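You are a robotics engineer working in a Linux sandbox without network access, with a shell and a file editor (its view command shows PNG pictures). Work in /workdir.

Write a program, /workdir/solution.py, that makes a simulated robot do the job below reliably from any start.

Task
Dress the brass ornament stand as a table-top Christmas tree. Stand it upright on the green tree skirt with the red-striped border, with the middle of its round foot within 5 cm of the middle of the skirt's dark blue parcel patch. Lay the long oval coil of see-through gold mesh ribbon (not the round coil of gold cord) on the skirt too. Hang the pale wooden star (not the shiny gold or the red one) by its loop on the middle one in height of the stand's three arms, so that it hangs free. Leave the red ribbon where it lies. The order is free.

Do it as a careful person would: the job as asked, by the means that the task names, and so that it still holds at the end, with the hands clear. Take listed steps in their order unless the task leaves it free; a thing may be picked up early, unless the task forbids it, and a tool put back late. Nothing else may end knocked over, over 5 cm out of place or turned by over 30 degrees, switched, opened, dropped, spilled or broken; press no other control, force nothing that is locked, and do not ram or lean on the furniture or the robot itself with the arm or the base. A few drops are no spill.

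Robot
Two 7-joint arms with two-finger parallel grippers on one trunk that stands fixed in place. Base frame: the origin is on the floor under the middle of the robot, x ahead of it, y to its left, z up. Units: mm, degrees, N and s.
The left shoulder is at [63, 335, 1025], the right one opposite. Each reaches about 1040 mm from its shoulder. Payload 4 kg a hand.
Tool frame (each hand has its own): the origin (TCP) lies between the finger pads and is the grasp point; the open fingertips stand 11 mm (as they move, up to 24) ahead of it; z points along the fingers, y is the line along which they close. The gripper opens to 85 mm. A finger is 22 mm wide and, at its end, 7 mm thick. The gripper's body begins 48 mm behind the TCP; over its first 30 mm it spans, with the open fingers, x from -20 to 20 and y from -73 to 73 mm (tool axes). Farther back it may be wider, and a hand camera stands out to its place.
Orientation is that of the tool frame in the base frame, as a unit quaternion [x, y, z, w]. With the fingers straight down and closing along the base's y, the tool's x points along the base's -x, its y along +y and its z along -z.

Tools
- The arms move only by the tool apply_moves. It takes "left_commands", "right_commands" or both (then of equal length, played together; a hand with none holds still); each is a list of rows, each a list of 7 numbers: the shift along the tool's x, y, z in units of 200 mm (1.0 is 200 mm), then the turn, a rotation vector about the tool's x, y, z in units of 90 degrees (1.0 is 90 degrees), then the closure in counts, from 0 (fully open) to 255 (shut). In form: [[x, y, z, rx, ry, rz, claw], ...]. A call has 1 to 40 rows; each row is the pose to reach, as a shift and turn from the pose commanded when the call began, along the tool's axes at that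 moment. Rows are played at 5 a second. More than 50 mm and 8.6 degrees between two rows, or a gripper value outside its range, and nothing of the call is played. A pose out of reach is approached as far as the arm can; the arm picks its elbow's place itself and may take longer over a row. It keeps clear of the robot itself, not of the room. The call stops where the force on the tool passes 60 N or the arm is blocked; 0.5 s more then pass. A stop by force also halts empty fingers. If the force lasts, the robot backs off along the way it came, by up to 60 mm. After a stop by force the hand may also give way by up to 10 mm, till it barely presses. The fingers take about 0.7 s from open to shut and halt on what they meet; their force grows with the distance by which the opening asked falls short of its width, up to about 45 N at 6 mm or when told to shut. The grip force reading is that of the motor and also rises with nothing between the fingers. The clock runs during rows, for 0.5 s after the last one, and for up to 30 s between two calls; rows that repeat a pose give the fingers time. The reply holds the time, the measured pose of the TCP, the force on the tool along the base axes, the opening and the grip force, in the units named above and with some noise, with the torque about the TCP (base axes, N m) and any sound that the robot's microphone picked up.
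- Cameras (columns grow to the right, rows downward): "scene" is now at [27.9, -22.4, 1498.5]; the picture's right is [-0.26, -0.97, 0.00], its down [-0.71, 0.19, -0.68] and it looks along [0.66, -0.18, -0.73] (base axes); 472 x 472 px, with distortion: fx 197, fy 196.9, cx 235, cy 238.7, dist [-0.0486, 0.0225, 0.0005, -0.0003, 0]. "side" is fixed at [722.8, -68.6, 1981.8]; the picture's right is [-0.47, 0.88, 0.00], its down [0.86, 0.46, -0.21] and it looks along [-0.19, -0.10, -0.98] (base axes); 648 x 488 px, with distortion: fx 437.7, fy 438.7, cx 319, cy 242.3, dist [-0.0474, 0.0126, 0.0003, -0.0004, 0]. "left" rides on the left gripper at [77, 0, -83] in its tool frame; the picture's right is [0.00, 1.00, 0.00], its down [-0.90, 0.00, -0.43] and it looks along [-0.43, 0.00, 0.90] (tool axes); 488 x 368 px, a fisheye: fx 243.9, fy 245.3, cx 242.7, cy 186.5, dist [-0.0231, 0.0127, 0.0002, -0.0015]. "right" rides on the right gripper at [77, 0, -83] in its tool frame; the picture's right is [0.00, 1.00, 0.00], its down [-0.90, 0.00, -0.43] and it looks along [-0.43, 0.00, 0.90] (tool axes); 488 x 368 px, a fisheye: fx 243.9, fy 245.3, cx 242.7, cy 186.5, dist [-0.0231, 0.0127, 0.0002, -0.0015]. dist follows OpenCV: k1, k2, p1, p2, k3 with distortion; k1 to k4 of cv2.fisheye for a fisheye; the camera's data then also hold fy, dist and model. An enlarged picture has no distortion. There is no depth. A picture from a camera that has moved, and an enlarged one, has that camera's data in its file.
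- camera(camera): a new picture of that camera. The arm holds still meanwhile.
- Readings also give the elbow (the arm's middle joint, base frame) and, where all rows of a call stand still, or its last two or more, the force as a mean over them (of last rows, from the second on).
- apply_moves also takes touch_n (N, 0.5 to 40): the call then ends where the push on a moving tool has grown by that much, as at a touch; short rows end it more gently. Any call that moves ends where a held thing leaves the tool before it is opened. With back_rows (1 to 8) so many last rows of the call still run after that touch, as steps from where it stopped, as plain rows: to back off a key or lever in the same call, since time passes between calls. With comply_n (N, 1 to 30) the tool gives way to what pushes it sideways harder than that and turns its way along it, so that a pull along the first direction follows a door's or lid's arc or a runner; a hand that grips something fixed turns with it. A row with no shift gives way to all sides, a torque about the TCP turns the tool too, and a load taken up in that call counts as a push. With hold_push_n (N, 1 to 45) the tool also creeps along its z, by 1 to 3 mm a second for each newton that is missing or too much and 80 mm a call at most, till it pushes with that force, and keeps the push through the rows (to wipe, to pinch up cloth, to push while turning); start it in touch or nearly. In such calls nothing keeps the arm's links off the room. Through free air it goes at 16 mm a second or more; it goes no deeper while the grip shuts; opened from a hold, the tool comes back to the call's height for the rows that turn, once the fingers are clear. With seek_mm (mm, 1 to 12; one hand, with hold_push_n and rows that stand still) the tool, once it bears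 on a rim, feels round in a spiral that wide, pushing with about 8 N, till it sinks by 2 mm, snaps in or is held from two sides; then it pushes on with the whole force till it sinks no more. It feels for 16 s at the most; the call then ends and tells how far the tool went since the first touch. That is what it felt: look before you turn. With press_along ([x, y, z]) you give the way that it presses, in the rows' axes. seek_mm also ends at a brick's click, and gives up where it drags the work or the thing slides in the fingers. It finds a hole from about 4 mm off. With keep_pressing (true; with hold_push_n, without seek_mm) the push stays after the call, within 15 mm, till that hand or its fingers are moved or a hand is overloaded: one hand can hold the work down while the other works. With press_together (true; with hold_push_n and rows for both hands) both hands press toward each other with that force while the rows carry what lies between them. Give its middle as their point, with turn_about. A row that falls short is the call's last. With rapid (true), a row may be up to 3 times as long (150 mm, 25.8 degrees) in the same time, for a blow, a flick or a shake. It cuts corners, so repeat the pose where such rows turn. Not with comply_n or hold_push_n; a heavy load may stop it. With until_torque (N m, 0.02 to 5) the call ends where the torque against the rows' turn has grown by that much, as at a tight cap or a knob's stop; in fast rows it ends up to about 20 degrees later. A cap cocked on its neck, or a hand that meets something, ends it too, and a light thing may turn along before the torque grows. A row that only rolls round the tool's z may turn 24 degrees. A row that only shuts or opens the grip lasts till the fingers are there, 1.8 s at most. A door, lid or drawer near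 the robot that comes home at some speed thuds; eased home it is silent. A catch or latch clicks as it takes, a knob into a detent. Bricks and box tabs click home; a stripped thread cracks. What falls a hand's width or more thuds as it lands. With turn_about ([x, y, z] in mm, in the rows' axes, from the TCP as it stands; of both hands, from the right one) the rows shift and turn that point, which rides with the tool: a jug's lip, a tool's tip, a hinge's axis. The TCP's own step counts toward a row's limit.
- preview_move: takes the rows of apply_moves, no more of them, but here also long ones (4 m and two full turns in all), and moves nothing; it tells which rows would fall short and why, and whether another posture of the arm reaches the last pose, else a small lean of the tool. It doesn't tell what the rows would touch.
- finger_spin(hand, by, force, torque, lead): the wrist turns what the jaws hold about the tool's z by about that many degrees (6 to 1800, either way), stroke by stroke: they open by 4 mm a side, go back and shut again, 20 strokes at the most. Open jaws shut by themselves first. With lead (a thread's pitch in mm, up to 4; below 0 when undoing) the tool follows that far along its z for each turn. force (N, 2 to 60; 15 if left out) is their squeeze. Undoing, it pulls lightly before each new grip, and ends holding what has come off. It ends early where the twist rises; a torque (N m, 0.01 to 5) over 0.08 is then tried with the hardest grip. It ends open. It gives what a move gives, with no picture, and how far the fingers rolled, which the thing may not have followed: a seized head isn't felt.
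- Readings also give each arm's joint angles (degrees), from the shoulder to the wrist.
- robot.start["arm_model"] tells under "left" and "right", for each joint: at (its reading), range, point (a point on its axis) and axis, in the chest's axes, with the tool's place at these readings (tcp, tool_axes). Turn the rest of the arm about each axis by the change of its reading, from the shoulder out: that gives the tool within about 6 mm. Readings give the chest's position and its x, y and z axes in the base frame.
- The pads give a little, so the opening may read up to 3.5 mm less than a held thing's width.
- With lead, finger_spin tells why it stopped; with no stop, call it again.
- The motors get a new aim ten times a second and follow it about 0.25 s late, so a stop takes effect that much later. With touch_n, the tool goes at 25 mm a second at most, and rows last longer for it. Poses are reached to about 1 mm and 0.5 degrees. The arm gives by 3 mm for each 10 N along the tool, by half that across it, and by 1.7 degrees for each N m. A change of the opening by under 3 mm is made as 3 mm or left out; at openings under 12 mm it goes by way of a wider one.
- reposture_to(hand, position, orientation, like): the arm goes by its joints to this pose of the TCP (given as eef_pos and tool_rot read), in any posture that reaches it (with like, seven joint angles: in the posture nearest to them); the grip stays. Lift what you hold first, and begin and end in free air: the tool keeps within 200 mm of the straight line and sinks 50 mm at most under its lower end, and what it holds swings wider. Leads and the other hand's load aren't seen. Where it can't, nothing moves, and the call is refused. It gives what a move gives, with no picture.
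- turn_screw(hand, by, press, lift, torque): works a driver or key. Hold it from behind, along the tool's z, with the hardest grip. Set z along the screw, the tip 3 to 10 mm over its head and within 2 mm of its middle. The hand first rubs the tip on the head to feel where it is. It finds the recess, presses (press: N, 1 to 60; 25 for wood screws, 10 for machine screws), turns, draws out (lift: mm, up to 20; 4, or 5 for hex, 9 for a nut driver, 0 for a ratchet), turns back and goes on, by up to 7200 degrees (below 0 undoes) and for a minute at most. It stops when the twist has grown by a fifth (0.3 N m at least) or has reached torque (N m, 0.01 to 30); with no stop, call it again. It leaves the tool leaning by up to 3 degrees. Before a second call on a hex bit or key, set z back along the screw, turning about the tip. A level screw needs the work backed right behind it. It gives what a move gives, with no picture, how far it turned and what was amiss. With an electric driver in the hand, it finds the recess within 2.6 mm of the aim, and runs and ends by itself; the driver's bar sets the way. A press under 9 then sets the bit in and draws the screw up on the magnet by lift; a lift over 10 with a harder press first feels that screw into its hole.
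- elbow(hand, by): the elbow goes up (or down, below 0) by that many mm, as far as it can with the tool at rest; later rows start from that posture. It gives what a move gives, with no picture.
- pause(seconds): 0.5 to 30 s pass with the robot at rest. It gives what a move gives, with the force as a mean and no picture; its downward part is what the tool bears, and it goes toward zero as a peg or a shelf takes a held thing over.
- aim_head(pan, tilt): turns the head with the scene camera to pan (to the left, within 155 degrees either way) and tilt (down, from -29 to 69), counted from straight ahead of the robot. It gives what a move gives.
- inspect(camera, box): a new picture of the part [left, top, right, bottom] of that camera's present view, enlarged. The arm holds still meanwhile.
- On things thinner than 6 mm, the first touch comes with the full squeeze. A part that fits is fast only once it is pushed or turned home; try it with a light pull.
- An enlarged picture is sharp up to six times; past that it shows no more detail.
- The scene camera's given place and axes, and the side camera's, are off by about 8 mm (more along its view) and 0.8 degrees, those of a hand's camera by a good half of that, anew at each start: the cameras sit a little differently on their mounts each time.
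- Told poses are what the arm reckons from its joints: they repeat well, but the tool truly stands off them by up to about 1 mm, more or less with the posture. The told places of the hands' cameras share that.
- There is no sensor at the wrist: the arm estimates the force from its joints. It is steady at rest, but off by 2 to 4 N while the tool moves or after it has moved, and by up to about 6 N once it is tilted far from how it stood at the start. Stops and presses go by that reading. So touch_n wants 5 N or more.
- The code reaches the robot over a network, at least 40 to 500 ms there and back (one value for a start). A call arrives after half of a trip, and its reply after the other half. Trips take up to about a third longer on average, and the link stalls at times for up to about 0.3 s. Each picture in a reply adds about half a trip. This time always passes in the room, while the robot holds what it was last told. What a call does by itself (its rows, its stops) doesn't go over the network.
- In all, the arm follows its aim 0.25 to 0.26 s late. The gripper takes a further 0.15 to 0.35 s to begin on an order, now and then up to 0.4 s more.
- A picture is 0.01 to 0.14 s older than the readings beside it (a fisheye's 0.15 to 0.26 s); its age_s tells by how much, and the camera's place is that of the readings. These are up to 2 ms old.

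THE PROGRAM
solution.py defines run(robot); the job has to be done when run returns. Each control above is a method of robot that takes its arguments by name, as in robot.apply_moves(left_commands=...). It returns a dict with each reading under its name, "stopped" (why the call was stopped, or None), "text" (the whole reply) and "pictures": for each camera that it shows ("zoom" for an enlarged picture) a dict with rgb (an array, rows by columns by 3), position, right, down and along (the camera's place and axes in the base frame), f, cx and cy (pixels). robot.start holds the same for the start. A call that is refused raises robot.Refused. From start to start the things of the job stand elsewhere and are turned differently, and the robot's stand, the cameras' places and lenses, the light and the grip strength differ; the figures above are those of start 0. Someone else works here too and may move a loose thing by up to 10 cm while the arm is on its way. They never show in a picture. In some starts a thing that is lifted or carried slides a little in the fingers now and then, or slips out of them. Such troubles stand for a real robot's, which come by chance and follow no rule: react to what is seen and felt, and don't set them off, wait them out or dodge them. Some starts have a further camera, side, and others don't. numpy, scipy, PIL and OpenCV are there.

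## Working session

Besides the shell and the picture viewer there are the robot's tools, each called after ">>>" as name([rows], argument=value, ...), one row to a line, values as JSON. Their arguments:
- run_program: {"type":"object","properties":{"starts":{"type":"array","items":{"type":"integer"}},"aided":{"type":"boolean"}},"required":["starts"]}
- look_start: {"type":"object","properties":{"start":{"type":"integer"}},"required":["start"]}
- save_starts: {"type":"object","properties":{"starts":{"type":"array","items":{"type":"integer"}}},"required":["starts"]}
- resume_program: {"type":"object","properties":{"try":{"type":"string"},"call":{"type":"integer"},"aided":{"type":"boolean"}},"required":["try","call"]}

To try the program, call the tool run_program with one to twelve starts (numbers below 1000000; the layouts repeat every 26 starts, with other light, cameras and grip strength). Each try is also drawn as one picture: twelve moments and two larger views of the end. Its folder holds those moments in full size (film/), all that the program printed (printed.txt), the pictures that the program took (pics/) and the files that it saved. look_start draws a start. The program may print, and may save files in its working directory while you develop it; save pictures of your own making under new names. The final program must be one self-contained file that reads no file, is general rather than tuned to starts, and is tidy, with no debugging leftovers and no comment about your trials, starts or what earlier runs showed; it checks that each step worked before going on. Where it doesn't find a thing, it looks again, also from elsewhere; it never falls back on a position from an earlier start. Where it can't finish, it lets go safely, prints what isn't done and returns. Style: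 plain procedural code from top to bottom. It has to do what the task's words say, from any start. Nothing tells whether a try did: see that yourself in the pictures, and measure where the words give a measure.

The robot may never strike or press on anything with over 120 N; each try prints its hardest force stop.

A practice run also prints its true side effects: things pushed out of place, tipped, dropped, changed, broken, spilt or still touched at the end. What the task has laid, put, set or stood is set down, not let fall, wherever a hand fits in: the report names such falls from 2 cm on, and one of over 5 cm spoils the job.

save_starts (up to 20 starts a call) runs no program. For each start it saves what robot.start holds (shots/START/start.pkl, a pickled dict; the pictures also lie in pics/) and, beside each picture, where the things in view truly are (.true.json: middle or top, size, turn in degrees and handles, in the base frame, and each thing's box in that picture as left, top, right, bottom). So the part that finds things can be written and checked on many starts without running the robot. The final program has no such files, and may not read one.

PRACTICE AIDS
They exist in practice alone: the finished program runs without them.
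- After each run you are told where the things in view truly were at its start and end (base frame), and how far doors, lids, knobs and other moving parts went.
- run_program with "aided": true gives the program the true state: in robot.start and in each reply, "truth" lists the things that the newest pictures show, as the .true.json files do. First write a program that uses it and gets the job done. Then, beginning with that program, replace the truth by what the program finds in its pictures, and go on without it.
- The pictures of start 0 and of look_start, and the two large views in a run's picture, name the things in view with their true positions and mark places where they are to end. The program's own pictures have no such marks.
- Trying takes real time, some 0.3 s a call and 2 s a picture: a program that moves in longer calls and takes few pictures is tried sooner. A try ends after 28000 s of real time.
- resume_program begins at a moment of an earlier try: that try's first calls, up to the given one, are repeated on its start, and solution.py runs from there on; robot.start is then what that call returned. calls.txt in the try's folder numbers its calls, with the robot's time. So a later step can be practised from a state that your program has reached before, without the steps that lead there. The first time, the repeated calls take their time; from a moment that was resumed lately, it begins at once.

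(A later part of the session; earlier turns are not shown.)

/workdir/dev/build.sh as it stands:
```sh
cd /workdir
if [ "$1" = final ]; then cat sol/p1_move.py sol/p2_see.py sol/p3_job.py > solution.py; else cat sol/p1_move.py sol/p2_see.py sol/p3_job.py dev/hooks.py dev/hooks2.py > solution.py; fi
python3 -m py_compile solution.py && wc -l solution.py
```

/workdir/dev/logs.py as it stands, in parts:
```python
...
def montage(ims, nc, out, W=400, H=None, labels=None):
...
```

>>> run_program(starts=[193,194,195,196,197,198,199,200,201])

```text
start 193: the program ran to its end; ended at 425 s after 216 calls; force stops 0; side effects: none; picture: runs/051_start193/film.png
truly, at the start (base frame, mm): brass ornament stand middle [511.0, -528.0, 952.0], turned -155.0 degrees; tree skirt middle [776.0, -35.0, 766.0], its own corners [[629.0, -186.0, 771.0], [630.0, -186.0, 776.0], [629.0, -186.0, 762.0], [629.0, -186.0, 767.0]], 26% lying open; gold wired mesh ribbon middle [758.0, 281.0, 792.0], its own corners [[620.0, 275.0, 760.0], [620.0, 275.0, 823.0], [781.0, 342.0, 823.0], [781.0, 342.0, 760.0]], 14% lying open; wooden star ornament middle [480.0, -203.0, 764.0], turned 180.0 degrees; middle arm of the stand top [548.0, -581.0, 1022.0], turned 50.0 degrees
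truly, at the end (base frame, mm): brass ornament stand middle [773.0, 48.0, 962.0], turned 140.0 degrees; tree skirt middle [776.0, -35.0, 766.0], its own corners [[629.0, -186.0, 771.0], [630.0, -186.0, 776.0], [629.0, -186.0, 762.0], [629.0, -186.0, 767.0]], 26% lying open; gold wired mesh ribbon middle [606.0, 21.0, 807.0], its own corners [[633.0, -114.0, 776.0], [638.0, -113.0, 839.0], [529.0, 25.0, 841.0], [528.0, 25.0, 778.0]], 14% lying open; wooden star ornament middle [742.0, -8.0, 978.0], turned -15.0 degrees; middle arm of the stand top [742.0, -9.0, 1032.0], turned -15.0 degrees; gold cord garland middle [564.0, 547.0, 765.0]; red ribbon middle [696.0, 381.0, 762.0], its own corners [[925.0, 412.0, 767.0], [925.0, 349.0, 767.0], [463.0, 349.0, 762.0], [463.0, 412.0, 762.0]], 38% lying open
truly, parts that move: right back drawer slides from 0 (shut) to 320 (open) mm: 0 at the start, 0 to 0 on the way, 0 at the end; middle back drawer slides from 0 (shut) to 320 (open) mm: 0 at the start, 0 to 0 on the way, 0 at the end

start 194: the program ran to its end; ended at 397 s after 208 calls; force stops 0; side effects: none; picture: runs/051_start194/film.png
truly, at the start (base frame, mm): brass ornament stand middle [569.0, -385.0, 952.0], turned 129.0 degrees; tree skirt middle [726.0, 65.0, 766.0], its own corners [[579.0, -86.0, 771.0], [580.0, -86.0, 776.0], [579.0, -86.0, 762.0], [579.0, -86.0, 767.0]], 26% lying open; gold wired mesh ribbon middle [708.0, 381.0, 792.0], its own corners [[570.0, 375.0, 760.0], [570.0, 375.0, 823.0], [731.0, 442.0, 823.0], [731.0, 442.0, 760.0]], 14% lying open; wooden star ornament middle [430.0, -103.0, 764.0], turned 180.0 degrees; middle arm of the stand top [527.0, -434.0, 1022.0], turned -26.0 degrees
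truly, at the end (base frame, mm): brass ornament stand middle [724.0, 149.0, 962.0], turned 143.0 degrees; tree skirt middle [726.0, 65.0, 766.0], its own corners [[579.0, -86.0, 771.0], [580.0, -86.0, 776.0], [579.0, -86.0, 762.0], [579.0, -86.0, 767.0]], 26% lying open; gold wired mesh ribbon middle [579.0, 93.0, 805.0], its own corners [[648.0, -31.0, 771.0], [648.0, -31.0, 834.0], [504.0, 78.0, 841.0], [501.0, 78.0, 778.0]], 16% lying open; wooden star ornament middle [696.0, 91.0, 978.0], turned -13.0 degrees; middle arm of the stand top [696.0, 91.0, 1032.0], turned -12.0 degrees; gold cord garland middle [514.0, 647.0, 765.0]; red ribbon middle [646.0, 481.0, 762.0], its own corners [[875.0, 512.0, 767.0], [875.0, 449.0, 767.0], [413.0, 449.0, 762.0], [413.0, 512.0, 762.0]], 38% lying open
truly, parts that move: right back drawer slides from 0 (shut) to 320 (open) mm: 0 at the start, 0 to 0 on the way, 0 at the end; middle back drawer slides from 0 (shut) to 320 (open) mm: 0 at the start, 0 to 0 on the way, 0 at the end

start 195: the program ran to its end; ended at 480 s after 235 calls; force stops 0; side effects: none; picture: runs/051_start195/film.png
truly, at the start (base frame, mm): brass ornament stand middle [791.0, -424.0, 952.0], turned -66.0 degrees; tree skirt middle [776.0, 15.0, 766.0], its own corners [[629.0, -136.0, 771.0], [630.0, -136.0, 776.0], [629.0, -136.0, 762.0], [629.0, -136.0, 767.0]], 26% lying open; gold wired mesh ribbon middle [758.0, 331.0, 792.0], its own corners [[620.0, 325.0, 760.0], [620.0, 325.0, 823.0], [781.0, 392.0, 823.0], [781.0, 392.0, 760.0]], 14% lying open; wooden star ornament middle [480.0, -153.0, 764.0], turned 180.0 degrees; middle arm of the stand top [843.0, -387.0, 1022.0], turned 139.0 degrees
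truly, at the end (base frame, mm): brass ornament stand middle [774.0, 102.0, 962.0], turned 142.0 degrees; tree skirt middle [776.0, 15.0, 766.0], its own corners [[629.0, -136.0, 771.0], [630.0, -136.0, 776.0], [629.0, -136.0, 762.0], [629.0, -136.0, 767.0]], 26% lying open; gold wired mesh ribbon middle [614.0, 61.0, 806.0], its own corners [[660.0, -71.0, 773.0], [666.0, -69.0, 836.0], [537.0, 57.0, 841.0], [539.0, 58.0, 778.0]], 15% lying open; wooden star ornament middle [744.0, 46.0, 978.0], turned -13.0 degrees; middle arm of the stand top [744.0, 45.0, 1032.0], turned -13.0 degrees; gold cord garland middle [564.0, 597.0, 765.0]; red ribbon middle [696.0, 431.0, 762.0], its own corners [[925.0, 462.0, 767.0], [925.0, 399.0, 767.0], [463.0, 399.0, 762.0], [463.0, 462.0, 762.0]], 38% lying open
truly, parts that move: right back drawer slides from 0 (shut) to 320 (open) mm: 0 at the start, 0 to 0 on the way, 0 at the end; middle back drawer slides from 0 (shut) to 320 (open) mm: 0 at the start, 0 to 0 on the way, 0 at the end

start 196: the program ran to its end; ended at 349 s after 188 calls; force stops 0; side effects: none; picture: runs/051_start196/film.png
truly, at the start (base frame, mm): brass ornament stand middle [556.0, -444.0, 952.0], turned 68.0 degrees; tree skirt middle [676.0, 65.0, 766.0], its own corners [[529.0, -86.0, 771.0], [530.0, -86.0, 776.0], [529.0, -86.0, 762.0], [529.0, -86.0, 767.0]], 26% lying open; gold wired mesh ribbon middle [658.0, 381.0, 792.0], its own corners [[520.0, 375.0, 760.0], [520.0, 375.0, 823.0], [681.0, 442.0, 823.0], [681.0, 442.0, 760.0]], 14% lying open; wooden star ornament middle [380.0, -103.0, 764.0], turned 180.0 degrees; middle arm of the stand top [493.0, -432.0, 1022.0], turned -87.0 degrees
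truly, at the end (base frame, mm): brass ornament stand middle [668.0, 146.0, 962.0], turned 147.0 degrees; tree skirt middle [676.0, 65.0, 766.0], its own corners [[529.0, -86.0, 771.0], [530.0, -86.0, 776.0], [529.0, -86.0, 762.0], [529.0, -86.0, 767.0]], 26% lying open; gold wired mesh ribbon middle [520.0, 86.0, 806.0], its own corners [[591.0, -37.0, 771.0], [592.0, -36.0, 834.0], [451.0, 72.0, 841.0], [446.0, 71.0, 778.0]], 16% lying open; wooden star ornament middle [644.0, 85.0, 978.0], turned -8.0 degrees; middle arm of the stand top [644.0, 86.0, 1032.0], turned -8.0 degrees; gold cord garland middle [464.0, 647.0, 765.0]; red ribbon middle [596.0, 481.0, 762.0], its own corners [[825.0, 512.0, 767.0], [825.0, 449.0, 767.0], [363.0, 449.0, 762.0], [363.0, 512.0, 762.0]], 38% lying open; pine cone ornament middle [375.0, 830.0, 810.0], turned -90.0 degrees; pine cone ornament middle [450.0, 830.0, 810.0], turned -90.0 degrees; banded green bauble middle [668.0, 575.0, 798.0], turned -135.0 degrees; silver bell ornament middle [525.0, 830.0, 806.0], turned -90.0 degrees; matte green bauble middle [668.0, 646.0, 798.0], turned -135.0 degrees
truly, parts that move: right back drawer slides from 0 (shut) to 320 (open) mm: 0 at the start, 0 to 0 on the way, 0 at the end; middle back drawer slides from 0 (shut) to 320 (open) mm: 0 at the start, 0 to 0 on the way, 0 at the end

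start 197: the program ran to its end; ended at 366 s after 181 calls; force stops 0; side effects: none; picture: runs/051_start197/film.png
truly, at the start (base frame, mm): brass ornament stand middle [617.0, -411.0, 952.0], turned 24.0 degrees; tree skirt middle [676.0, 15.0, 766.0], its own corners [[529.0, -136.0, 771.0], [530.0, -136.0, 776.0], [529.0, -136.0, 762.0], [529.0, -136.0, 767.0]], 26% lying open; gold wired mesh ribbon middle [658.0, 331.0, 792.0], its own corners [[520.0, 325.0, 760.0], [520.0, 325.0, 823.0], [681.0, 392.0, 823.0], [681.0, 392.0, 760.0]], 14% lying open; wooden star ornament middle [380.0, -153.0, 764.0], turned 180.0 degrees; middle arm of the stand top [580.0, -359.0, 1022.0], turned -131.0 degrees
truly, at the end (base frame, mm): brass ornament stand middle [669.0, 96.0, 962.0], turned 146.0 degrees; tree skirt middle [676.0, 15.0, 766.0], its own corners [[529.0, -136.0, 771.0], [530.0, -136.0, 776.0], [529.0, -136.0, 762.0], [529.0, -136.0, 767.0]], 26% lying open; gold wired mesh ribbon middle [520.0, 49.0, 806.0], its own corners [[588.0, -74.0, 771.0], [588.0, -74.0, 834.0], [444.0, 34.0, 841.0], [441.0, 34.0, 778.0]], 16% lying open; wooden star ornament middle [643.0, 37.0, 978.0], turned -10.0 degrees; middle arm of the stand top [643.0, 36.0, 1032.0], turned -9.0 degrees; gold cord garland middle [464.0, 597.0, 765.0]; red ribbon middle [596.0, 431.0, 762.0], its own corners [[825.0, 462.0, 767.0], [825.0, 399.0, 767.0], [363.0, 399.0, 762.0], [363.0, 462.0, 762.0]], 38% lying open; pine cone ornament middle [375.0, 780.0, 810.0], turned -90.0 degrees; pine cone ornament middle [450.0, 780.0, 810.0], turned -90.0 degrees; banded green bauble middle [668.0, 525.0, 798.0], turned -135.0 degrees; silver bell ornament middle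 [525.0, 780.0, 806.0], turned -90.0 degrees; matte green bauble middle [668.0, 596.0, 798.0], turned -135.0 degrees
truly, parts that move: right back drawer slides from 0 (shut) to 320 (open) mm: 0 at the start, 0 to 0 on the way, 0 at the end; middle back drawer slides from 0 (shut) to 320 (open) mm: 0 at the start, 0 to 0 on the way, 0 at the end

start 198: the program ran to its end; ended at 408 s after 204 calls; force stops 0; side effects: tree skirt was pushed out of place; picture: runs/051_start198/film.png
truly, at the start (base frame, mm): brass ornament stand middle [640.0, -380.0, 952.0], turned -106.0 degrees; tree skirt middle [676.0, 15.0, 766.0], its own corners [[529.0, -136.0, 771.0], [530.0, -136.0, 776.0], [529.0, -136.0, 762.0], [529.0, -136.0, 767.0]], 26% lying open; gold wired mesh ribbon middle [658.0, 331.0, 792.0], its own corners [[520.0, 325.0, 760.0], [520.0, 325.0, 823.0], [681.0, 392.0, 823.0], [681.0, 392.0, 760.0]], 14% lying open; wooden star ornament middle [380.0, -153.0, 764.0], turned 180.0 degrees; middle arm of the stand top [704.0, -386.0, 1022.0], turned 99.0 degrees
truly, at the end (base frame, mm): brass ornament stand middle [678.0, 108.0, 965.0], turned 144.0 degrees; tree skirt middle [702.0, 89.0, 768.0], its own corners [[647.0, 29.0, 776.0], [667.0, 64.0, 772.0], [578.0, -66.0, 762.0], [579.0, -66.0, 767.0]], 24% lying open; gold wired mesh ribbon middle [528.0, 69.0, 830.0], its own corners [[571.0, -61.0, 816.0], [597.0, -49.0, 872.0], [453.0, 89.0, 827.0], [483.0, 108.0, 775.0]], 18% lying open; wooden star ornament middle [653.0, 55.0, 984.0], turned -26.0 degrees; middle arm of the stand top [652.0, 52.0, 1037.0], turned -11.0 degrees; gold cord garland middle [464.0, 597.0, 765.0]; red ribbon middle [595.0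, 433.0, 762.0], its own corners [[820.0, 472.0, 766.0], [824.0, 409.0, 767.0], [363.0, 399.0, 762.0], [363.0, 462.0, 762.0]], 37% lying open; pine cone ornament middle [375.0, 780.0, 810.0], turned -90.0 degrees; pine cone ornament middle [450.0, 780.0, 810.0], turned -90.0 degrees; banded green bauble middle [668.0, 525.0, 798.0], turned -135.0 degrees; matte green bauble middle [668.0, 596.0, 798.0], turned -135.0 degrees; silver bell ornament middle [525.0, 780.0, 806.0], turned -90.0 degrees
truly, parts that move: right back drawer slides from 0 (shut) to 320 (open) mm: 0 at the start, 0 to 0 on the way, 0 at the end; middle back drawer slides from 0 (shut) to 320 (open) mm: 0 at the start, 0 to 0 on the way, 0 at the end

start 199: the program ran to its end; ended at 456 s after 259 calls; force stops 0; side effects: star was dropped, not set down; picture: runs/051_start199/film.png
truly, at the start (base frame, mm): brass ornament stand middle [729.0, -311.0, 952.0], turned -127.0 degrees; tree skirt middle [776.0, 65.0, 766.0], its own corners [[629.0, -86.0, 771.0], [630.0, -86.0, 776.0], [629.0, -86.0, 762.0], [629.0, -86.0, 767.0]], 26% lying open; gold wired mesh ribbon middle [758.0, 381.0, 792.0], its own corners [[620.0, 375.0, 760.0], [620.0, 375.0, 823.0], [781.0, 442.0, 823.0], [781.0, 442.0, 760.0]], 14% lying open; wooden star ornament middle [480.0, -103.0, 764.0], turned 180.0 degrees; middle arm of the stand top [787.0, -340.0, 1022.0], turned 78.0 degrees
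truly, at the end (base frame, mm): brass ornament stand middle [765.0, 148.0, 962.0], turned 151.0 degrees; tree skirt middle [776.0, 65.0, 766.0], its own corners [[629.0, -86.0, 771.0], [631.0, -85.0, 776.0], [629.0, -86.0, 762.0], [629.0, -86.0, 767.0]], 26% lying open; gold wired mesh ribbon middle [606.0, 110.0, 806.0], its own corners [[666.0, -19.0, 772.0], [669.0, -18.0, 835.0], [527.0, 104.0, 841.0], [529.0, 105.0, 778.0]], 15% lying open; wooden star ornament middle [745.0, 89.0, 978.0], turned -5.0 degrees; middle arm of the stand top [745.0, 86.0, 1032.0], turned -4.0 degrees; gold cord garland middle [564.0, 647.0, 765.0]; red ribbon middle [696.0, 481.0, 762.0], its own corners [[925.0, 512.0, 767.0], [925.0, 449.0, 767.0], [463.0, 449.0, 762.0], [463.0, 512.0, 762.0]], 38% lying open
truly, parts that move: right back drawer slides from 0 (shut) to 320 (open) mm: 0 at the start, 0 to 0 on the way, 0 at the end; middle back drawer slides from 0 (shut) to 320 (open) mm: 0 at the start, 0 to 0 on the way, 0 at the end

start 200: the program ran to its end; ended at 364 s after 165 calls; force stops 0; side effects: none; picture: runs/051_start200/film.png
truly, at the start (base frame, mm): brass ornament stand middle [577.0, -382.0, 952.0], turned 80.0 degrees; tree skirt middle [676.0, -35.0, 766.0], its own corners [[529.0, -186.0, 771.0], [530.0, -186.0, 776.0], [529.0, -186.0, 762.0], [529.0, -186.0, 767.0]], 26% lying open; gold wired mesh ribbon middle [658.0, 281.0, 792.0], its own corners [[520.0, 275.0, 760.0], [520.0, 275.0, 823.0], [681.0, 342.0, 823.0], [681.0, 342.0, 760.0]], 14% lying open; wooden star ornament middle [380.0, -203.0, 764.0], turned 180.0 degrees; middle arm of the stand top [512.0, -384.0, 1022.0], turned -75.0 degrees
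truly, at the end (base frame, mm): brass ornament stand middle [674.0, 46.0, 962.0], turned 145.0 degrees; tree skirt middle [676.0, -35.0, 766.0], its own corners [[529.0, -186.0, 771.0], [530.0, -186.0, 776.0], [529.0, -186.0, 762.0], [529.0, -186.0, 767.0]], 26% lying open; gold wired mesh ribbon middle [527.0, -12.0, 806.0], its own corners [[596.0, -136.0, 771.0], [596.0, -136.0, 834.0], [457.0, -27.0, 841.0], [452.0, -28.0, 778.0]], 16% lying open; wooden star ornament middle [649.0, -12.0, 978.0], turned -9.0 degrees; middle arm of the stand top [648.0, -13.0, 1032.0], turned -10.0 degrees; gold cord garland middle [464.0, 547.0, 765.0]; red ribbon middle [596.0, 381.0, 762.0], its own corners [[825.0, 412.0, 767.0], [825.0, 349.0, 767.0], [363.0, 349.0, 762.0], [363.0, 412.0, 762.0]], 38% lying open; pine cone ornament middle [375.0, 730.0, 810.0], turned -90.0 degrees; pine cone ornament middle [450.0, 730.0, 810.0], turned -90.0 degrees; banded green bauble middle [668.0, 475.0, 798.0], turned -135.0 degrees; matte green bauble middle [668.0, 546.0, 798.0], turned -135.0 degrees; silver bell ornament middle [525.0, 730.0, 806.0], turned -90.0 degrees
truly, parts that move: right back drawer slides from 0 (shut) to 320 (open) mm: 0 at the start, 0 to 0 on the way, 0 at the end; middle back drawer slides from 0 (shut) to 320 (open) mm: 0 at the start, 0 to 0 on the way, 0 at the end

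start 201: the program ran to its end; ended at 322 s after 182 calls; force stops 0; side effects: none; picture: runs/051_start201/film.png
truly, at the start (base frame, mm): brass ornament stand middle [559.0, -397.0, 952.0], turned 34.0 degrees; tree skirt middle [776.0, 65.0, 766.0], its own corners [[629.0, -86.0, 771.0], [630.0, -86.0, 776.0], [629.0, -86.0, 762.0], [629.0, -86.0, 767.0]], 26% lying open; gold wired mesh ribbon middle [758.0, 381.0, 792.0], its own corners [[620.0, 375.0, 760.0], [620.0, 375.0, 823.0], [781.0, 442.0, 823.0], [781.0, 442.0, 760.0]], 14% lying open; wooden star ornament middle [480.0, -103.0, 764.0], turned 180.0 degrees; middle arm of the stand top [514.0, -351.0, 1022.0], turned -121.0 degrees
truly, at the end (base frame, mm): brass ornament stand middle [770.0, 149.0, 962.0], turned 143.0 degrees; tree skirt middle [776.0, 65.0, 766.0], its own corners [[629.0, -86.0, 771.0], [630.0, -86.0, 776.0], [629.0, -86.0, 762.0], [629.0, -86.0, 767.0]], 26% lying open; gold wired mesh ribbon middle [609.0, 114.0, 806.0], its own corners [[670.0, -14.0, 771.0], [671.0, -14.0, 834.0], [528.0, 108.0, 841.0], [530.0, 109.0, 778.0]], 15% lying open; wooden star ornament middle [743.0, 88.0, 982.0], turned -13.0 degrees; middle arm of the stand top [741.0, 91.0, 1032.0], turned -12.0 degrees; gold cord garland middle [564.0, 647.0, 765.0]; red ribbon middle [696.0, 481.0, 762.0], its own corners [[925.0, 512.0, 767.0], [925.0, 449.0, 767.0], [463.0, 449.0, 762.0], [463.0, 512.0, 762.0]], 38% lying open
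truly, parts that move: right back drawer slides from 0 (shut) to 320 (open) mm: 0 at the start, 0 to 0 on the way, 0 at the end; middle back drawer slides from 0 (shut) to 320 (open) mm: 0 at the start, 0 to 0 on the way, 0 at the end
```

View /workdir/runs/051_start198/film.png

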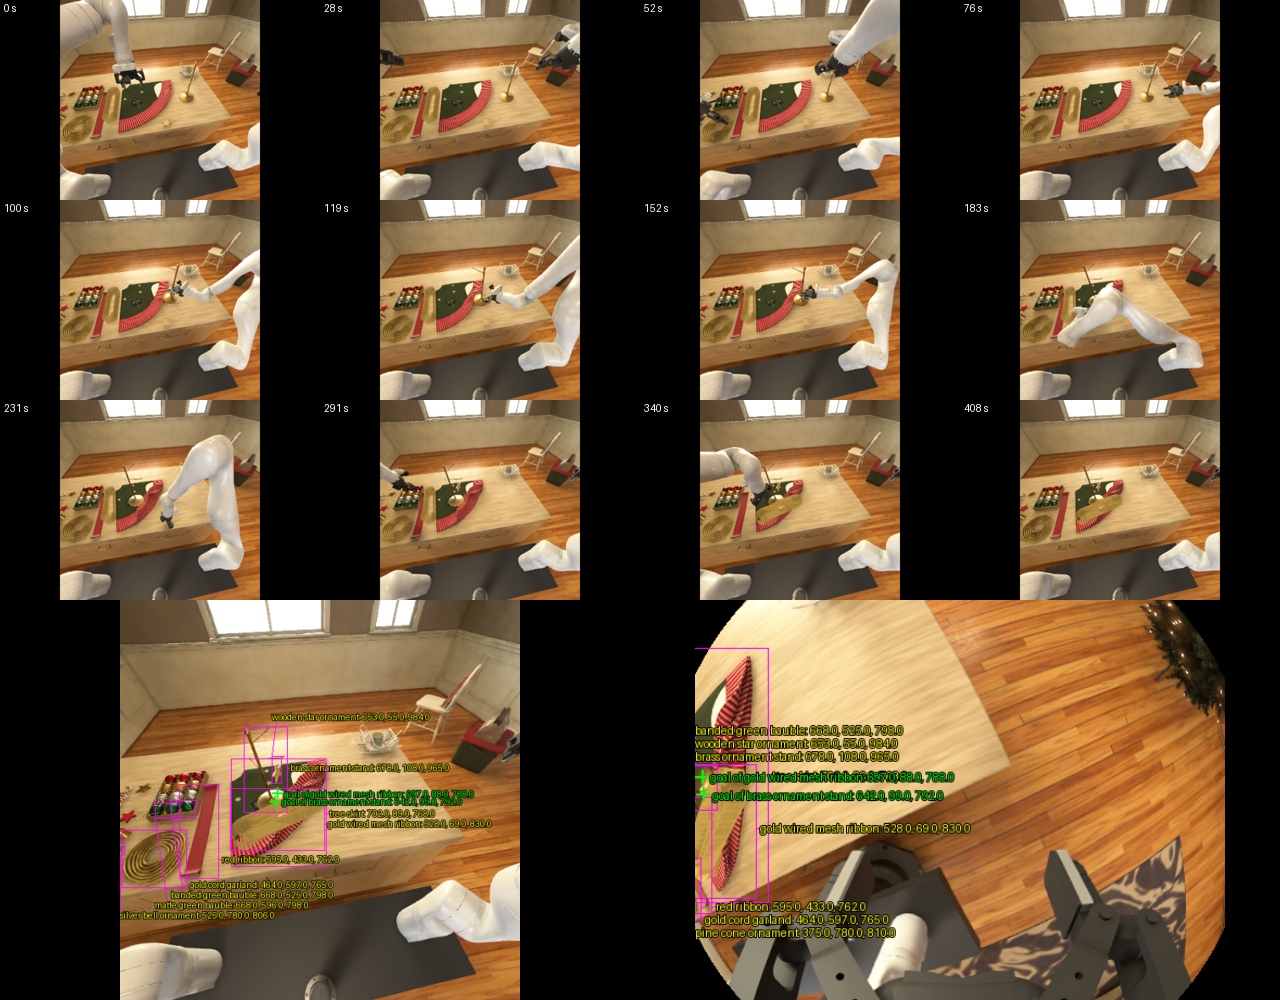

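```bash
cd /workdir && python3 dev/steps.py runs/051_*; cat runs/051_start198/printed.txt; tail -62 runs/051_start198/calls.txt | tr '\n' ';'; ls runs/051_start198/pics | grep png | tail -24 | tr '\n' ' '; ls runs/051_start198/film
```

```text
051_start193 stand carries 2 star picks 1 RLLR3ggw21RRggw3RRrrph4L3R3rL 
051_start194 stand carries 1 star picks 1 RLLR3ggRRggRRggw18r4ph4L3R3hL 
051_start195 stand carries 3 star picks 1 RLLR3ggw19rrggw5RRggw4RRrrph4L3R3L 
051_start196 stand carries 1 star picks 1 RLLR3ggw20RRrrph4L3R3rL 
051_start197 stand carries 1 star picks 1 RLLR3ggw19RRrrph4L3R3L 
051_start198 stand carries 2 star picks 1 RLLR3ggw9RRgrw9RRrrph4L7R3rL 
051_start199 stand carries 2 star picks 1 RLLR3ggw17RRggw5RRr3pr11h4L3R4hL 
051_start200 stand carries 1 star picks 1 RLLR3ggw15RRrrph4L3R3rL 
051_start201 stand carries 1 star picks 1 RLLR3ggw19RRrrph4L3R3hL 
143 255.6 s apply_moves;144 255.8 s camera;145 256.2 s inspect;146 258.5 s apply_moves;147 260.6 s apply_moves;148 264.1 s apply_moves;149 264.3 s camera;150 264.7 s inspect;151 268.0 s reposture_to;152 270.8 s reposture_to;153 273.6 s reposture_to;154 276.4 s reposture_to;155 279.3 s reposture_to;156 282.5 s reposture_to;157 284.8 s reposture_to;158 284.9 s camera;159 291.0 s reposture_to;160 294.4 s reposture_to;161 294.6 s camera;162 299.4 s apply_moves;163 301.5 s apply_moves;164 306.4 s apply_moves;165 312.1 s apply_moves;166 316.7 s apply_moves;167 318.6 s apply_moves;168 321.1 s apply_moves;169 322.8 s apply_moves;170 326.1 s reposture_to;171 328.6 s reposture_to;172 328.8 s camera;173 329.3 s camera;174 334.0 s reposture_to;175 335.7 s reposture_to;176 335.9 s camera;177 340.2 s reposture_to;178 343.3 s reposture_to;179 343.5 s camera;180 343.9 s camera;181 348.6 s reposture_to;182 352.5 s reposture_to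;183 355.4 s reposture_to;184 358.9 s reposture_to;185 361.9 s reposture_to;186 362.1 s camera;187 362.5 s inspect;188 367.9 s camera;189 368.4 s camera;190 368.8 s inspect;191 372.6 s reposture_to;192 375.4 s reposture_to;193 375.6 s camera;194 376.0 s inspect;195 380.3 s reposture_to;196 383.2 s reposture_to;197 387.6 s reposture_to;198 391.2 s reposture_to;199 393.5 s reposture_to;200 395.8 s reposture_to;201 396.0 s camera;202 400.7 s reposture_to;203 404.6 s reposture_to;204 407.5 s reposture_to;156_right.png 168_right.png 169_zoom.png 171_right.png 172_zoom.png 174_right.png 175_zoom.png 180_right.png 181_zoom.png 190_left.png 194_left.png 207_left.png 208_left.png 211_left.png 215_left.png 216_left.png 223_right.png 224_zoom.png 225_right.png 226_right.png 227_zoom.png 230_right.png 231_zoom.png 239_left.png 00_0s.png
01_28s.png
02_52s.png
03_76s.png
04_100s.png
05_119s.png
06_152s.png
07_183s.png
08_231s.png
09_291s.png
10_340s.png
11_408s.png
```

```bash
cd /workdir && sed -n 18,122p runs/051_start198/calls.txt | tr '\n' ';'; echo; ls runs/051_start198/pics | grep png | tr '\n' ' '; cat dev/mont.py; cat dev/rise.py; python3 dev/rise.py runs/051_*
```

```text
18 49.6 s reposture_to;19 52.2 s reposture_to;20 54.9 s reposture_to;21 57.5 s reposture_to;22 60.0 s reposture_to;23 60.2 s camera;24 60.6 s inspect;25 61.4 s camera;26 65.2 s reposture_to;27 67.9 s reposture_to;28 70.7 s reposture_to;29 73.6 s reposture_to;30 76.2 s reposture_to;31 76.4 s camera;32 78.9 s apply_moves;33 79.1 s camera;34 83.5 s apply_moves;35 85.8 s apply_moves;36 85.9 s camera;37 86.3 s inspect;38 88.1 s apply_moves;39 88.2 s camera;40 88.7 s inspect;41 90.4 s apply_moves;42 90.6 s camera;43 91.0 s inspect;44 92.7 s apply_moves;45 92.9 s camera;46 93.3 s inspect;47 95.0 s apply_moves;48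 95.2 s camera;49 95.6 s inspect;50 97.3 s apply_moves;51 97.5 s camera;52 97.9 s inspect;53 99.9 s apply_moves;54 100.0 s camera;55 100.5 s inspect;56 102.2 s apply_moves;57 102.4 s camera;58 102.8 s inspect;59 104.5 s apply_moves;60 104.7 s camera;61 105.1 s inspect;62 106.8 s apply_moves;63 108.6 s apply_moves;64 111.3 s apply_moves;65 112.5 s apply_moves;66 115.2 s apply_moves;67 118.7 s reposture_to;68 121.2 s reposture_to;69 124.5 s reposture_to;70 124.7 s camera;71 125.1 s inspect;72 130.5 s camera;73 135.2 s reposture_to;74 138.9 s reposture_to;75 141.3 s reposture_to;76 141.5 s camera;77 143.8 s apply_moves;78 144.0 s camera;79 148.5 s apply_moves;80 151.0 s apply_moves;81 151.2 s camera;82 151.6 s inspect;83 153.5 s apply_moves;84 153.7 s camera;85 154.1 s inspect;86 155.9 s apply_moves;87 156.1 s camera;88 156.5 s inspect;89 158.2 s apply_moves;90 158.4 s camera;91 158.8 s inspect;92 161.3 s apply_moves;93 161.5 s camera;94 161.9 s inspect;95 163.7 s apply_moves;96 163.8 s camera;97 164.2 s inspect;98 166.8 s apply_moves;99 166.9 s camera;100 167.4 s inspect;101 169.1 s apply_moves;102 169.3 s camera;103 169.7 s inspect;104 171.6 s apply_moves;105 171.8 s camera;106 172.2 s inspect;107 176.4 s apply_moves;108 178.8 s apply_moves;109 180.1 s apply_moves;110 183.4 s apply_moves;111 187.5 s reposture_to;112 189.9 s reposture_to;113 192.3 s reposture_to;114 194.7 s reposture_to;115 197.1 s reposture_to;116 197.3 s camera;117 197.7 s inspect;118 203.8 s camera;119 207.5 s reposture_to;120 207.7 s camera;121 208.1 s inspect;122 213.4 s reposture_to;
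000_left.png 000_right.png 000_scene.png 000_side.png 008_right.png 013_left.png 017_left.png 021_right.png 031_right.png 032_zoom.png 033_right.png 042_right.png 044_right.png 048_left.png 049_zoom.png 051_left.png 052_zoom.png 055_left.png 056_zoom.png 058_left.png 059_zoom.png 062_left.png 063_zoom.png 065_left.png 066_zoom.png 068_left.png 070_zoom.png 072_left.png 073_zoom.png 075_left.png 076_zoom.png 088_right.png 089_zoom.png 091_right.png 096_right.png 099_right.png 102_left.png 103_zoom.png 106_left.png 107_zoom.png 109_left.png 110_zoom.png 112_left.png 113_zoom.png 116_left.png 117_zoom.png 119_left.png 120_zoom.png 122_left.png 123_zoom.png 125_left.png 126_zoom.png 129_left.png 130_zoom.png 142_right.png 143_zoom.png 144_right.png 147_right.png 148_zoom.png 153_right.png 154_zoom.png 156_right.png 168_right.png 169_zoom.png 171_right.png 172_zoom.png 174_right.png 175_zoom.png 180_right.png 181_zoom.png 190_left.png 194_left.png 207_left.png 208_left.png 211_left.png 215_left.png 216_left.png 223_right.png 224_zoom.png 225_right.png 226_right.png 227_zoom.png 230_right.png 231_zoom.png 239_left.png import pickle, sys, numpy as np, cv2
from PIL import Image
cam=sys.argv[1]; ids=[int(a) for a in sys.argv[3:]]; nc=int(sys.argv[2])
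ims=[]
for i in ids:
    s=pickle.load(open(f'shots/{i}/start.pkl','rb'))
    im=s['pictures'][cam]['rgb'].copy()
    cv2.putText(im,str(i),(5,25),0,0.9,(255,255,0),2)
    ims.append(im)
H=max(i.shape[0] for i in ims);W=max(i.shape[1] for i in ims)
nr=(len(ims)+nc-1)//nc
M=np.zeros((nr*H,nc*W,3),np.uint8)
for k,im in enumerate(ims):
    M[k//nc*H:k//nc*H+im.shape[0],k%nc*W:k%nc*W+im.shape[1]]=im
Image.fromarray(M).save('view/mont.png'); print(M.shape)
"""The right hand's rises during a carry, from where the left hand's enlarged pictures were aimed."""
from PIL import Image
import sys, glob, json, os, numpy as np
for r in sys.argv[1:]:
    fs = sorted(glob.glob(r + '/pics/*.json')); groups = [[]]; last = None
    for f in fs:
        cam = os.path.basename(f)[4:-5]
        if cam == 'zoom' and last == 'left': groups[-1].append(dict(json.load(open(f)), size=Image.open(f[:-4] + 'png').size))
        elif cam == 'right' and groups[-1]: groups.append([])
        if cam != 'zoom': last = cam
    out = []
    for g in [g for g in groups if g]:
        a = np.array([np.array(d['along']) + np.array(d['right']) * (d['size'][0] / 2 - d['cx']) / d['f'] + np.array(d['down']) * (d['size'][1] / 2 - d['cy']) / d['f'] for d in g]); a /= np.linalg.norm(a, axis=1)[:, None]; el = np.degrees(np.arcsin(a[:, 2])); az = np.degrees(np.arctan2(a[:, 1], a[:, 0]))
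        d = np.diff(el)[1:]; trend = np.minimum([np.median(d[max(0, k - 2):k + 3]) for k in range(len(d))], 0.6)
        if len(sys.argv) < 4: print(np.diff(el).round(1), np.diff(az).round(1))
        out.append([(k + 2, round(float(x), 1)) for k, x in enumerate(d - trend) if x > 0.7])
    print(r[-3:], out, end=' | ')
193 [[], []] | 194 [[]] | 195 [[(10, 1.1)], [], []] | 196 [[(2, 1.8)]] | 197 [[(2, 1.6), (3, 1.7)]] | 198 [[], []] | 199 [[(2, 2.2)], []] | 200 [[]] | 201 [[]] | 
```

```bash
cd /workdir && cat > dev/k5.py <<'EOF'
import sys; sys.path.insert(0,'/workdir/dev')
from logs import *
run=sys.argv[1]; names=sys.argv[3:]; nc=int(sys.argv[2])
ims=[np.array(Image.open(glob.glob('%s/pics/%s_*.png'%(run,n))[0]).convert('RGB')) for n in names]
montage(ims,nc,'k5',W=390,H=360,labels=names)
EOF
python3 dev/k5.py runs/051_start198 4 049 052 056 059 063 066 070 073 076 088 089 096 099
```

```text
(no output)
```

View /workdir/view/k5.png

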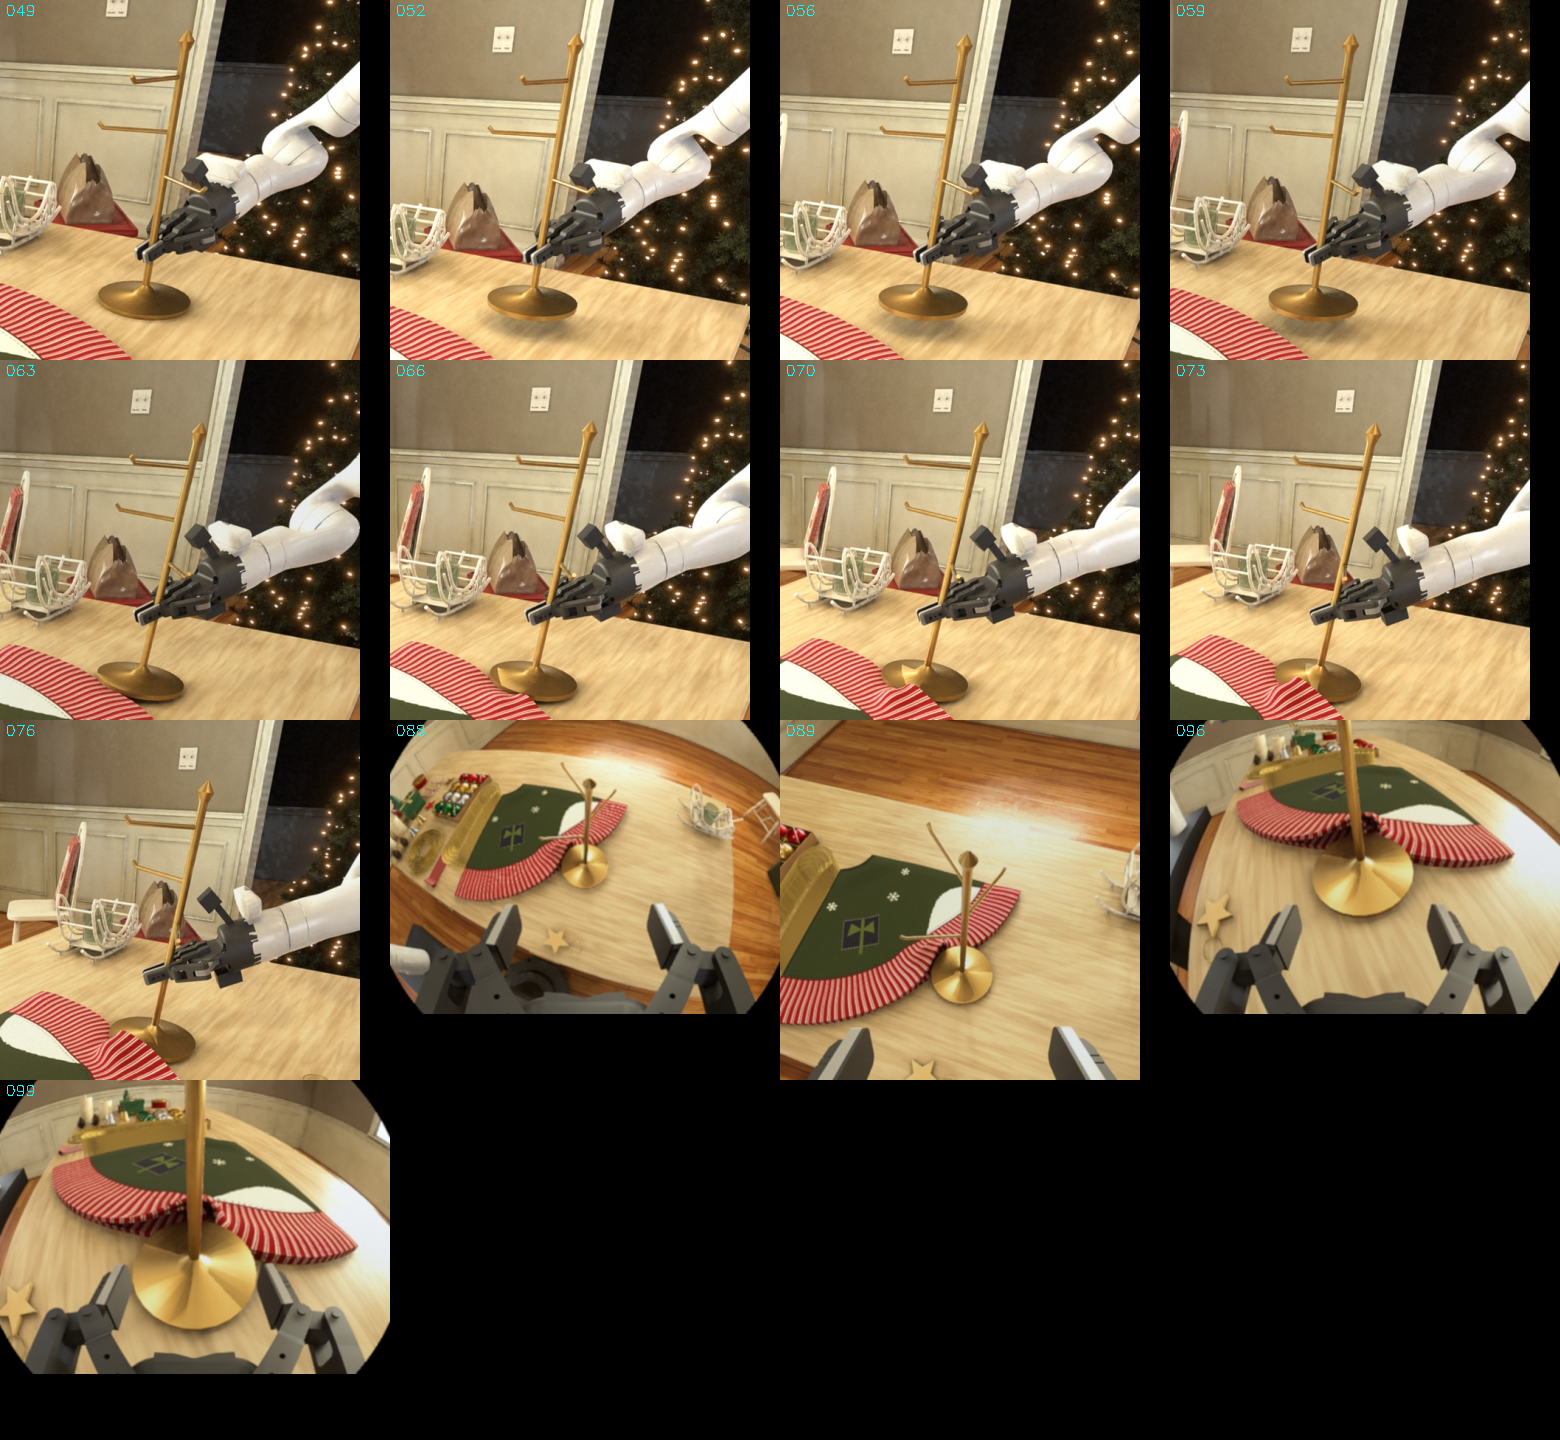

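```bash
cd /workdir && bash dev/build.sh && grep -h "find_held_stand" runs/03[0-7]*/trace.txt runs/042*/trace.txt | awk '{for(i=1;i<=NF;i++) if($i=="ok"||$i=="REJECTED") print $(i-1), $i}' | sort -n | awk '{c[substr($1,1,4)" "$2]++} END{for(k in c) print k, c[k]}' | sort -n | tr '\n' ';'
```

```text
1379 solution.py
0.27 ok 1;0.29 ok 1;0.30 ok 4;0.32 ok 3;0.33 ok 2;0.34 ok 3;0.35 ok 2;0.36 ok 6;0.37 ok 1;0.38 ok 5;0.39 ok 7;0.40 ok 8;0.41 ok 4;0.42 ok 7;0.43 ok 9;0.44 ok 14;0.45 ok 16;0.46 ok 20;0.47 ok 20;0.48 ok 18;0.49 ok 11;0.50 ok 22;0.51 ok 14;0.52 ok 26;0.53 ok 24;0.54 ok 26;0.55 ok 29;0.56 ok 35;0.57 ok 29;0.58 ok 36;0.59 ok 33;0.60 ok 39;0.61 ok 43;0.62 ok 34;0.63 ok 26;0.64 ok 31;0.65 ok 25;0.66 ok 25;0.67 ok 27;0.68 ok 36;0.69 ok 19;0.70 ok 22;0.71 ok 14;0.72 ok 21;0.73 ok 15;0.74 ok 18;0.75 ok 17;0.76 ok 11;0.77 ok 10;0.78 ok 6;0.79 ok 5;0.80 ok 10;0.81 ok 7;0.82 ok 7;0.83 ok 5;0.84 ok 4;0.85 ok 6;0.86 ok 6;0.87 ok 3;0.89 ok 2;0.90 ok 2;0.91 ok 1;0.92 ok 2;0.93 ok 1;
```

>>> run_program(starts=[198,199], aided=true)

```text
start 198: the program ran to its end; ended at 406 s after 212 calls; force stops 0; side effects: none; picture: runs/052_start198/film.png
truly, at the start (base frame, mm): brass ornament stand middle [640.0, -380.0, 952.0], turned -106.0 degrees; tree skirt middle [676.0, 15.0, 766.0], its own corners [[529.0, -136.0, 771.0], [530.0, -136.0, 776.0], [529.0, -136.0, 762.0], [529.0, -136.0, 767.0]], 26% lying open; gold wired mesh ribbon middle [658.0, 331.0, 792.0], its own corners [[520.0, 325.0, 760.0], [520.0, 325.0, 823.0], [681.0, 392.0, 823.0], [681.0, 392.0, 760.0]], 14% lying open; wooden star ornament middle [380.0, -153.0, 764.0], turned 180.0 degrees; middle arm of the stand top [704.0, -386.0, 1022.0], turned 99.0 degrees
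truly, at the end (base frame, mm): brass ornament stand middle [672.0, 99.0, 962.0], turned 145.0 degrees; tree skirt middle [676.0, 15.0, 766.0], its own corners [[529.0, -136.0, 771.0], [530.0, -136.0, 776.0], [529.0, -136.0, 762.0], [529.0, -136.0, 767.0]], 26% lying open; gold wired mesh ribbon middle [522.0, 45.0, 806.0], its own corners [[592.0, -78.0, 771.0], [592.0, -78.0, 834.0], [449.0, 36.0, 841.0], [451.0, 37.0, 778.0]], 16% lying open; wooden star ornament middle [645.0, 39.0, 978.0], turned -10.0 degrees; middle arm of the stand top [645.0, 40.0, 1032.0], turned -10.0 degrees; gold cord garland middle [464.0, 597.0, 765.0]; red ribbon middle [596.0, 431.0, 762.0], its own corners [[825.0, 462.0, 767.0], [825.0, 399.0, 767.0], [363.0, 399.0, 762.0], [363.0, 462.0, 762.0]], 38% lying open; pine cone ornament middle [375.0, 780.0, 810.0], turned -90.0 degrees; pine cone ornament middle [450.0, 780.0, 810.0], turned -90.0 degrees; banded green bauble middle [668.0, 525.0, 798.0], turned -135.0 degrees; matte green bauble middle [668.0, 596.0, 798.0], turned -135.0 degrees; silver bell ornament middle [525.0, 780.0, 806.0], turned -90.0 degrees
truly, parts that move: right back drawer slides from 0 (shut) to 320 (open) mm: 0 at the start, 0 to 0 on the way, 0 at the end; middle back drawer slides from 0 (shut) to 320 (open) mm: 0 at the start, 0 to 0 on the way, 0 at the end
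cpu 46 s

start 199: the program ran to its end; ended at 381 s after 224 calls; force stops 0; side effects: none; picture: runs/052_start199/film.png
truly, at the start (base frame, mm): brass ornament stand middle [729.0, -311.0, 952.0], turned -127.0 degrees; tree skirt middle [776.0, 65.0, 766.0], its own corners [[629.0, -86.0, 771.0], [630.0, -86.0, 776.0], [629.0, -86.0, 762.0], [629.0, -86.0, 767.0]], 26% lying open; gold wired mesh ribbon middle [758.0, 381.0, 792.0], its own corners [[620.0, 375.0, 760.0], [620.0, 375.0, 823.0], [781.0, 442.0, 823.0], [781.0, 442.0, 760.0]], 14% lying open; wooden star ornament middle [480.0, -103.0, 764.0], turned 180.0 degrees; middle arm of the stand top [787.0, -340.0, 1022.0], turned 78.0 degrees
truly, at the end (base frame, mm): brass ornament stand middle [769.0, 148.0, 962.0], turned 150.0 degrees; tree skirt middle [776.0, 65.0, 766.0], its own corners [[629.0, -86.0, 771.0], [630.0, -86.0, 776.0], [629.0, -86.0, 762.0], [629.0, -86.0, 767.0]], 26% lying open; gold wired mesh ribbon middle [611.0, 106.0, 806.0], its own corners [[670.0, -23.0, 772.0], [673.0, -22.0, 835.0], [532.0, 99.0, 841.0], [532.0, 100.0, 778.0]], 16% lying open; wooden star ornament middle [748.0, 89.0, 978.0], turned -5.0 degrees; middle arm of the stand top [748.0, 87.0, 1032.0], turned -5.0 degrees; gold cord garland middle [564.0, 647.0, 765.0]; red ribbon middle [696.0, 481.0, 762.0], its own corners [[925.0, 512.0, 767.0], [925.0, 449.0, 767.0], [463.0, 449.0, 762.0], [463.0, 512.0, 762.0]], 38% lying open
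truly, parts that move: right back drawer slides from 0 (shut) to 320 (open) mm: 0 at the start, 0 to 0 on the way, 0 at the end; middle back drawer slides from 0 (shut) to 320 (open) mm: 0 at the start, 0 to 0 on the way, 0 at the end
cpu 52 s
```

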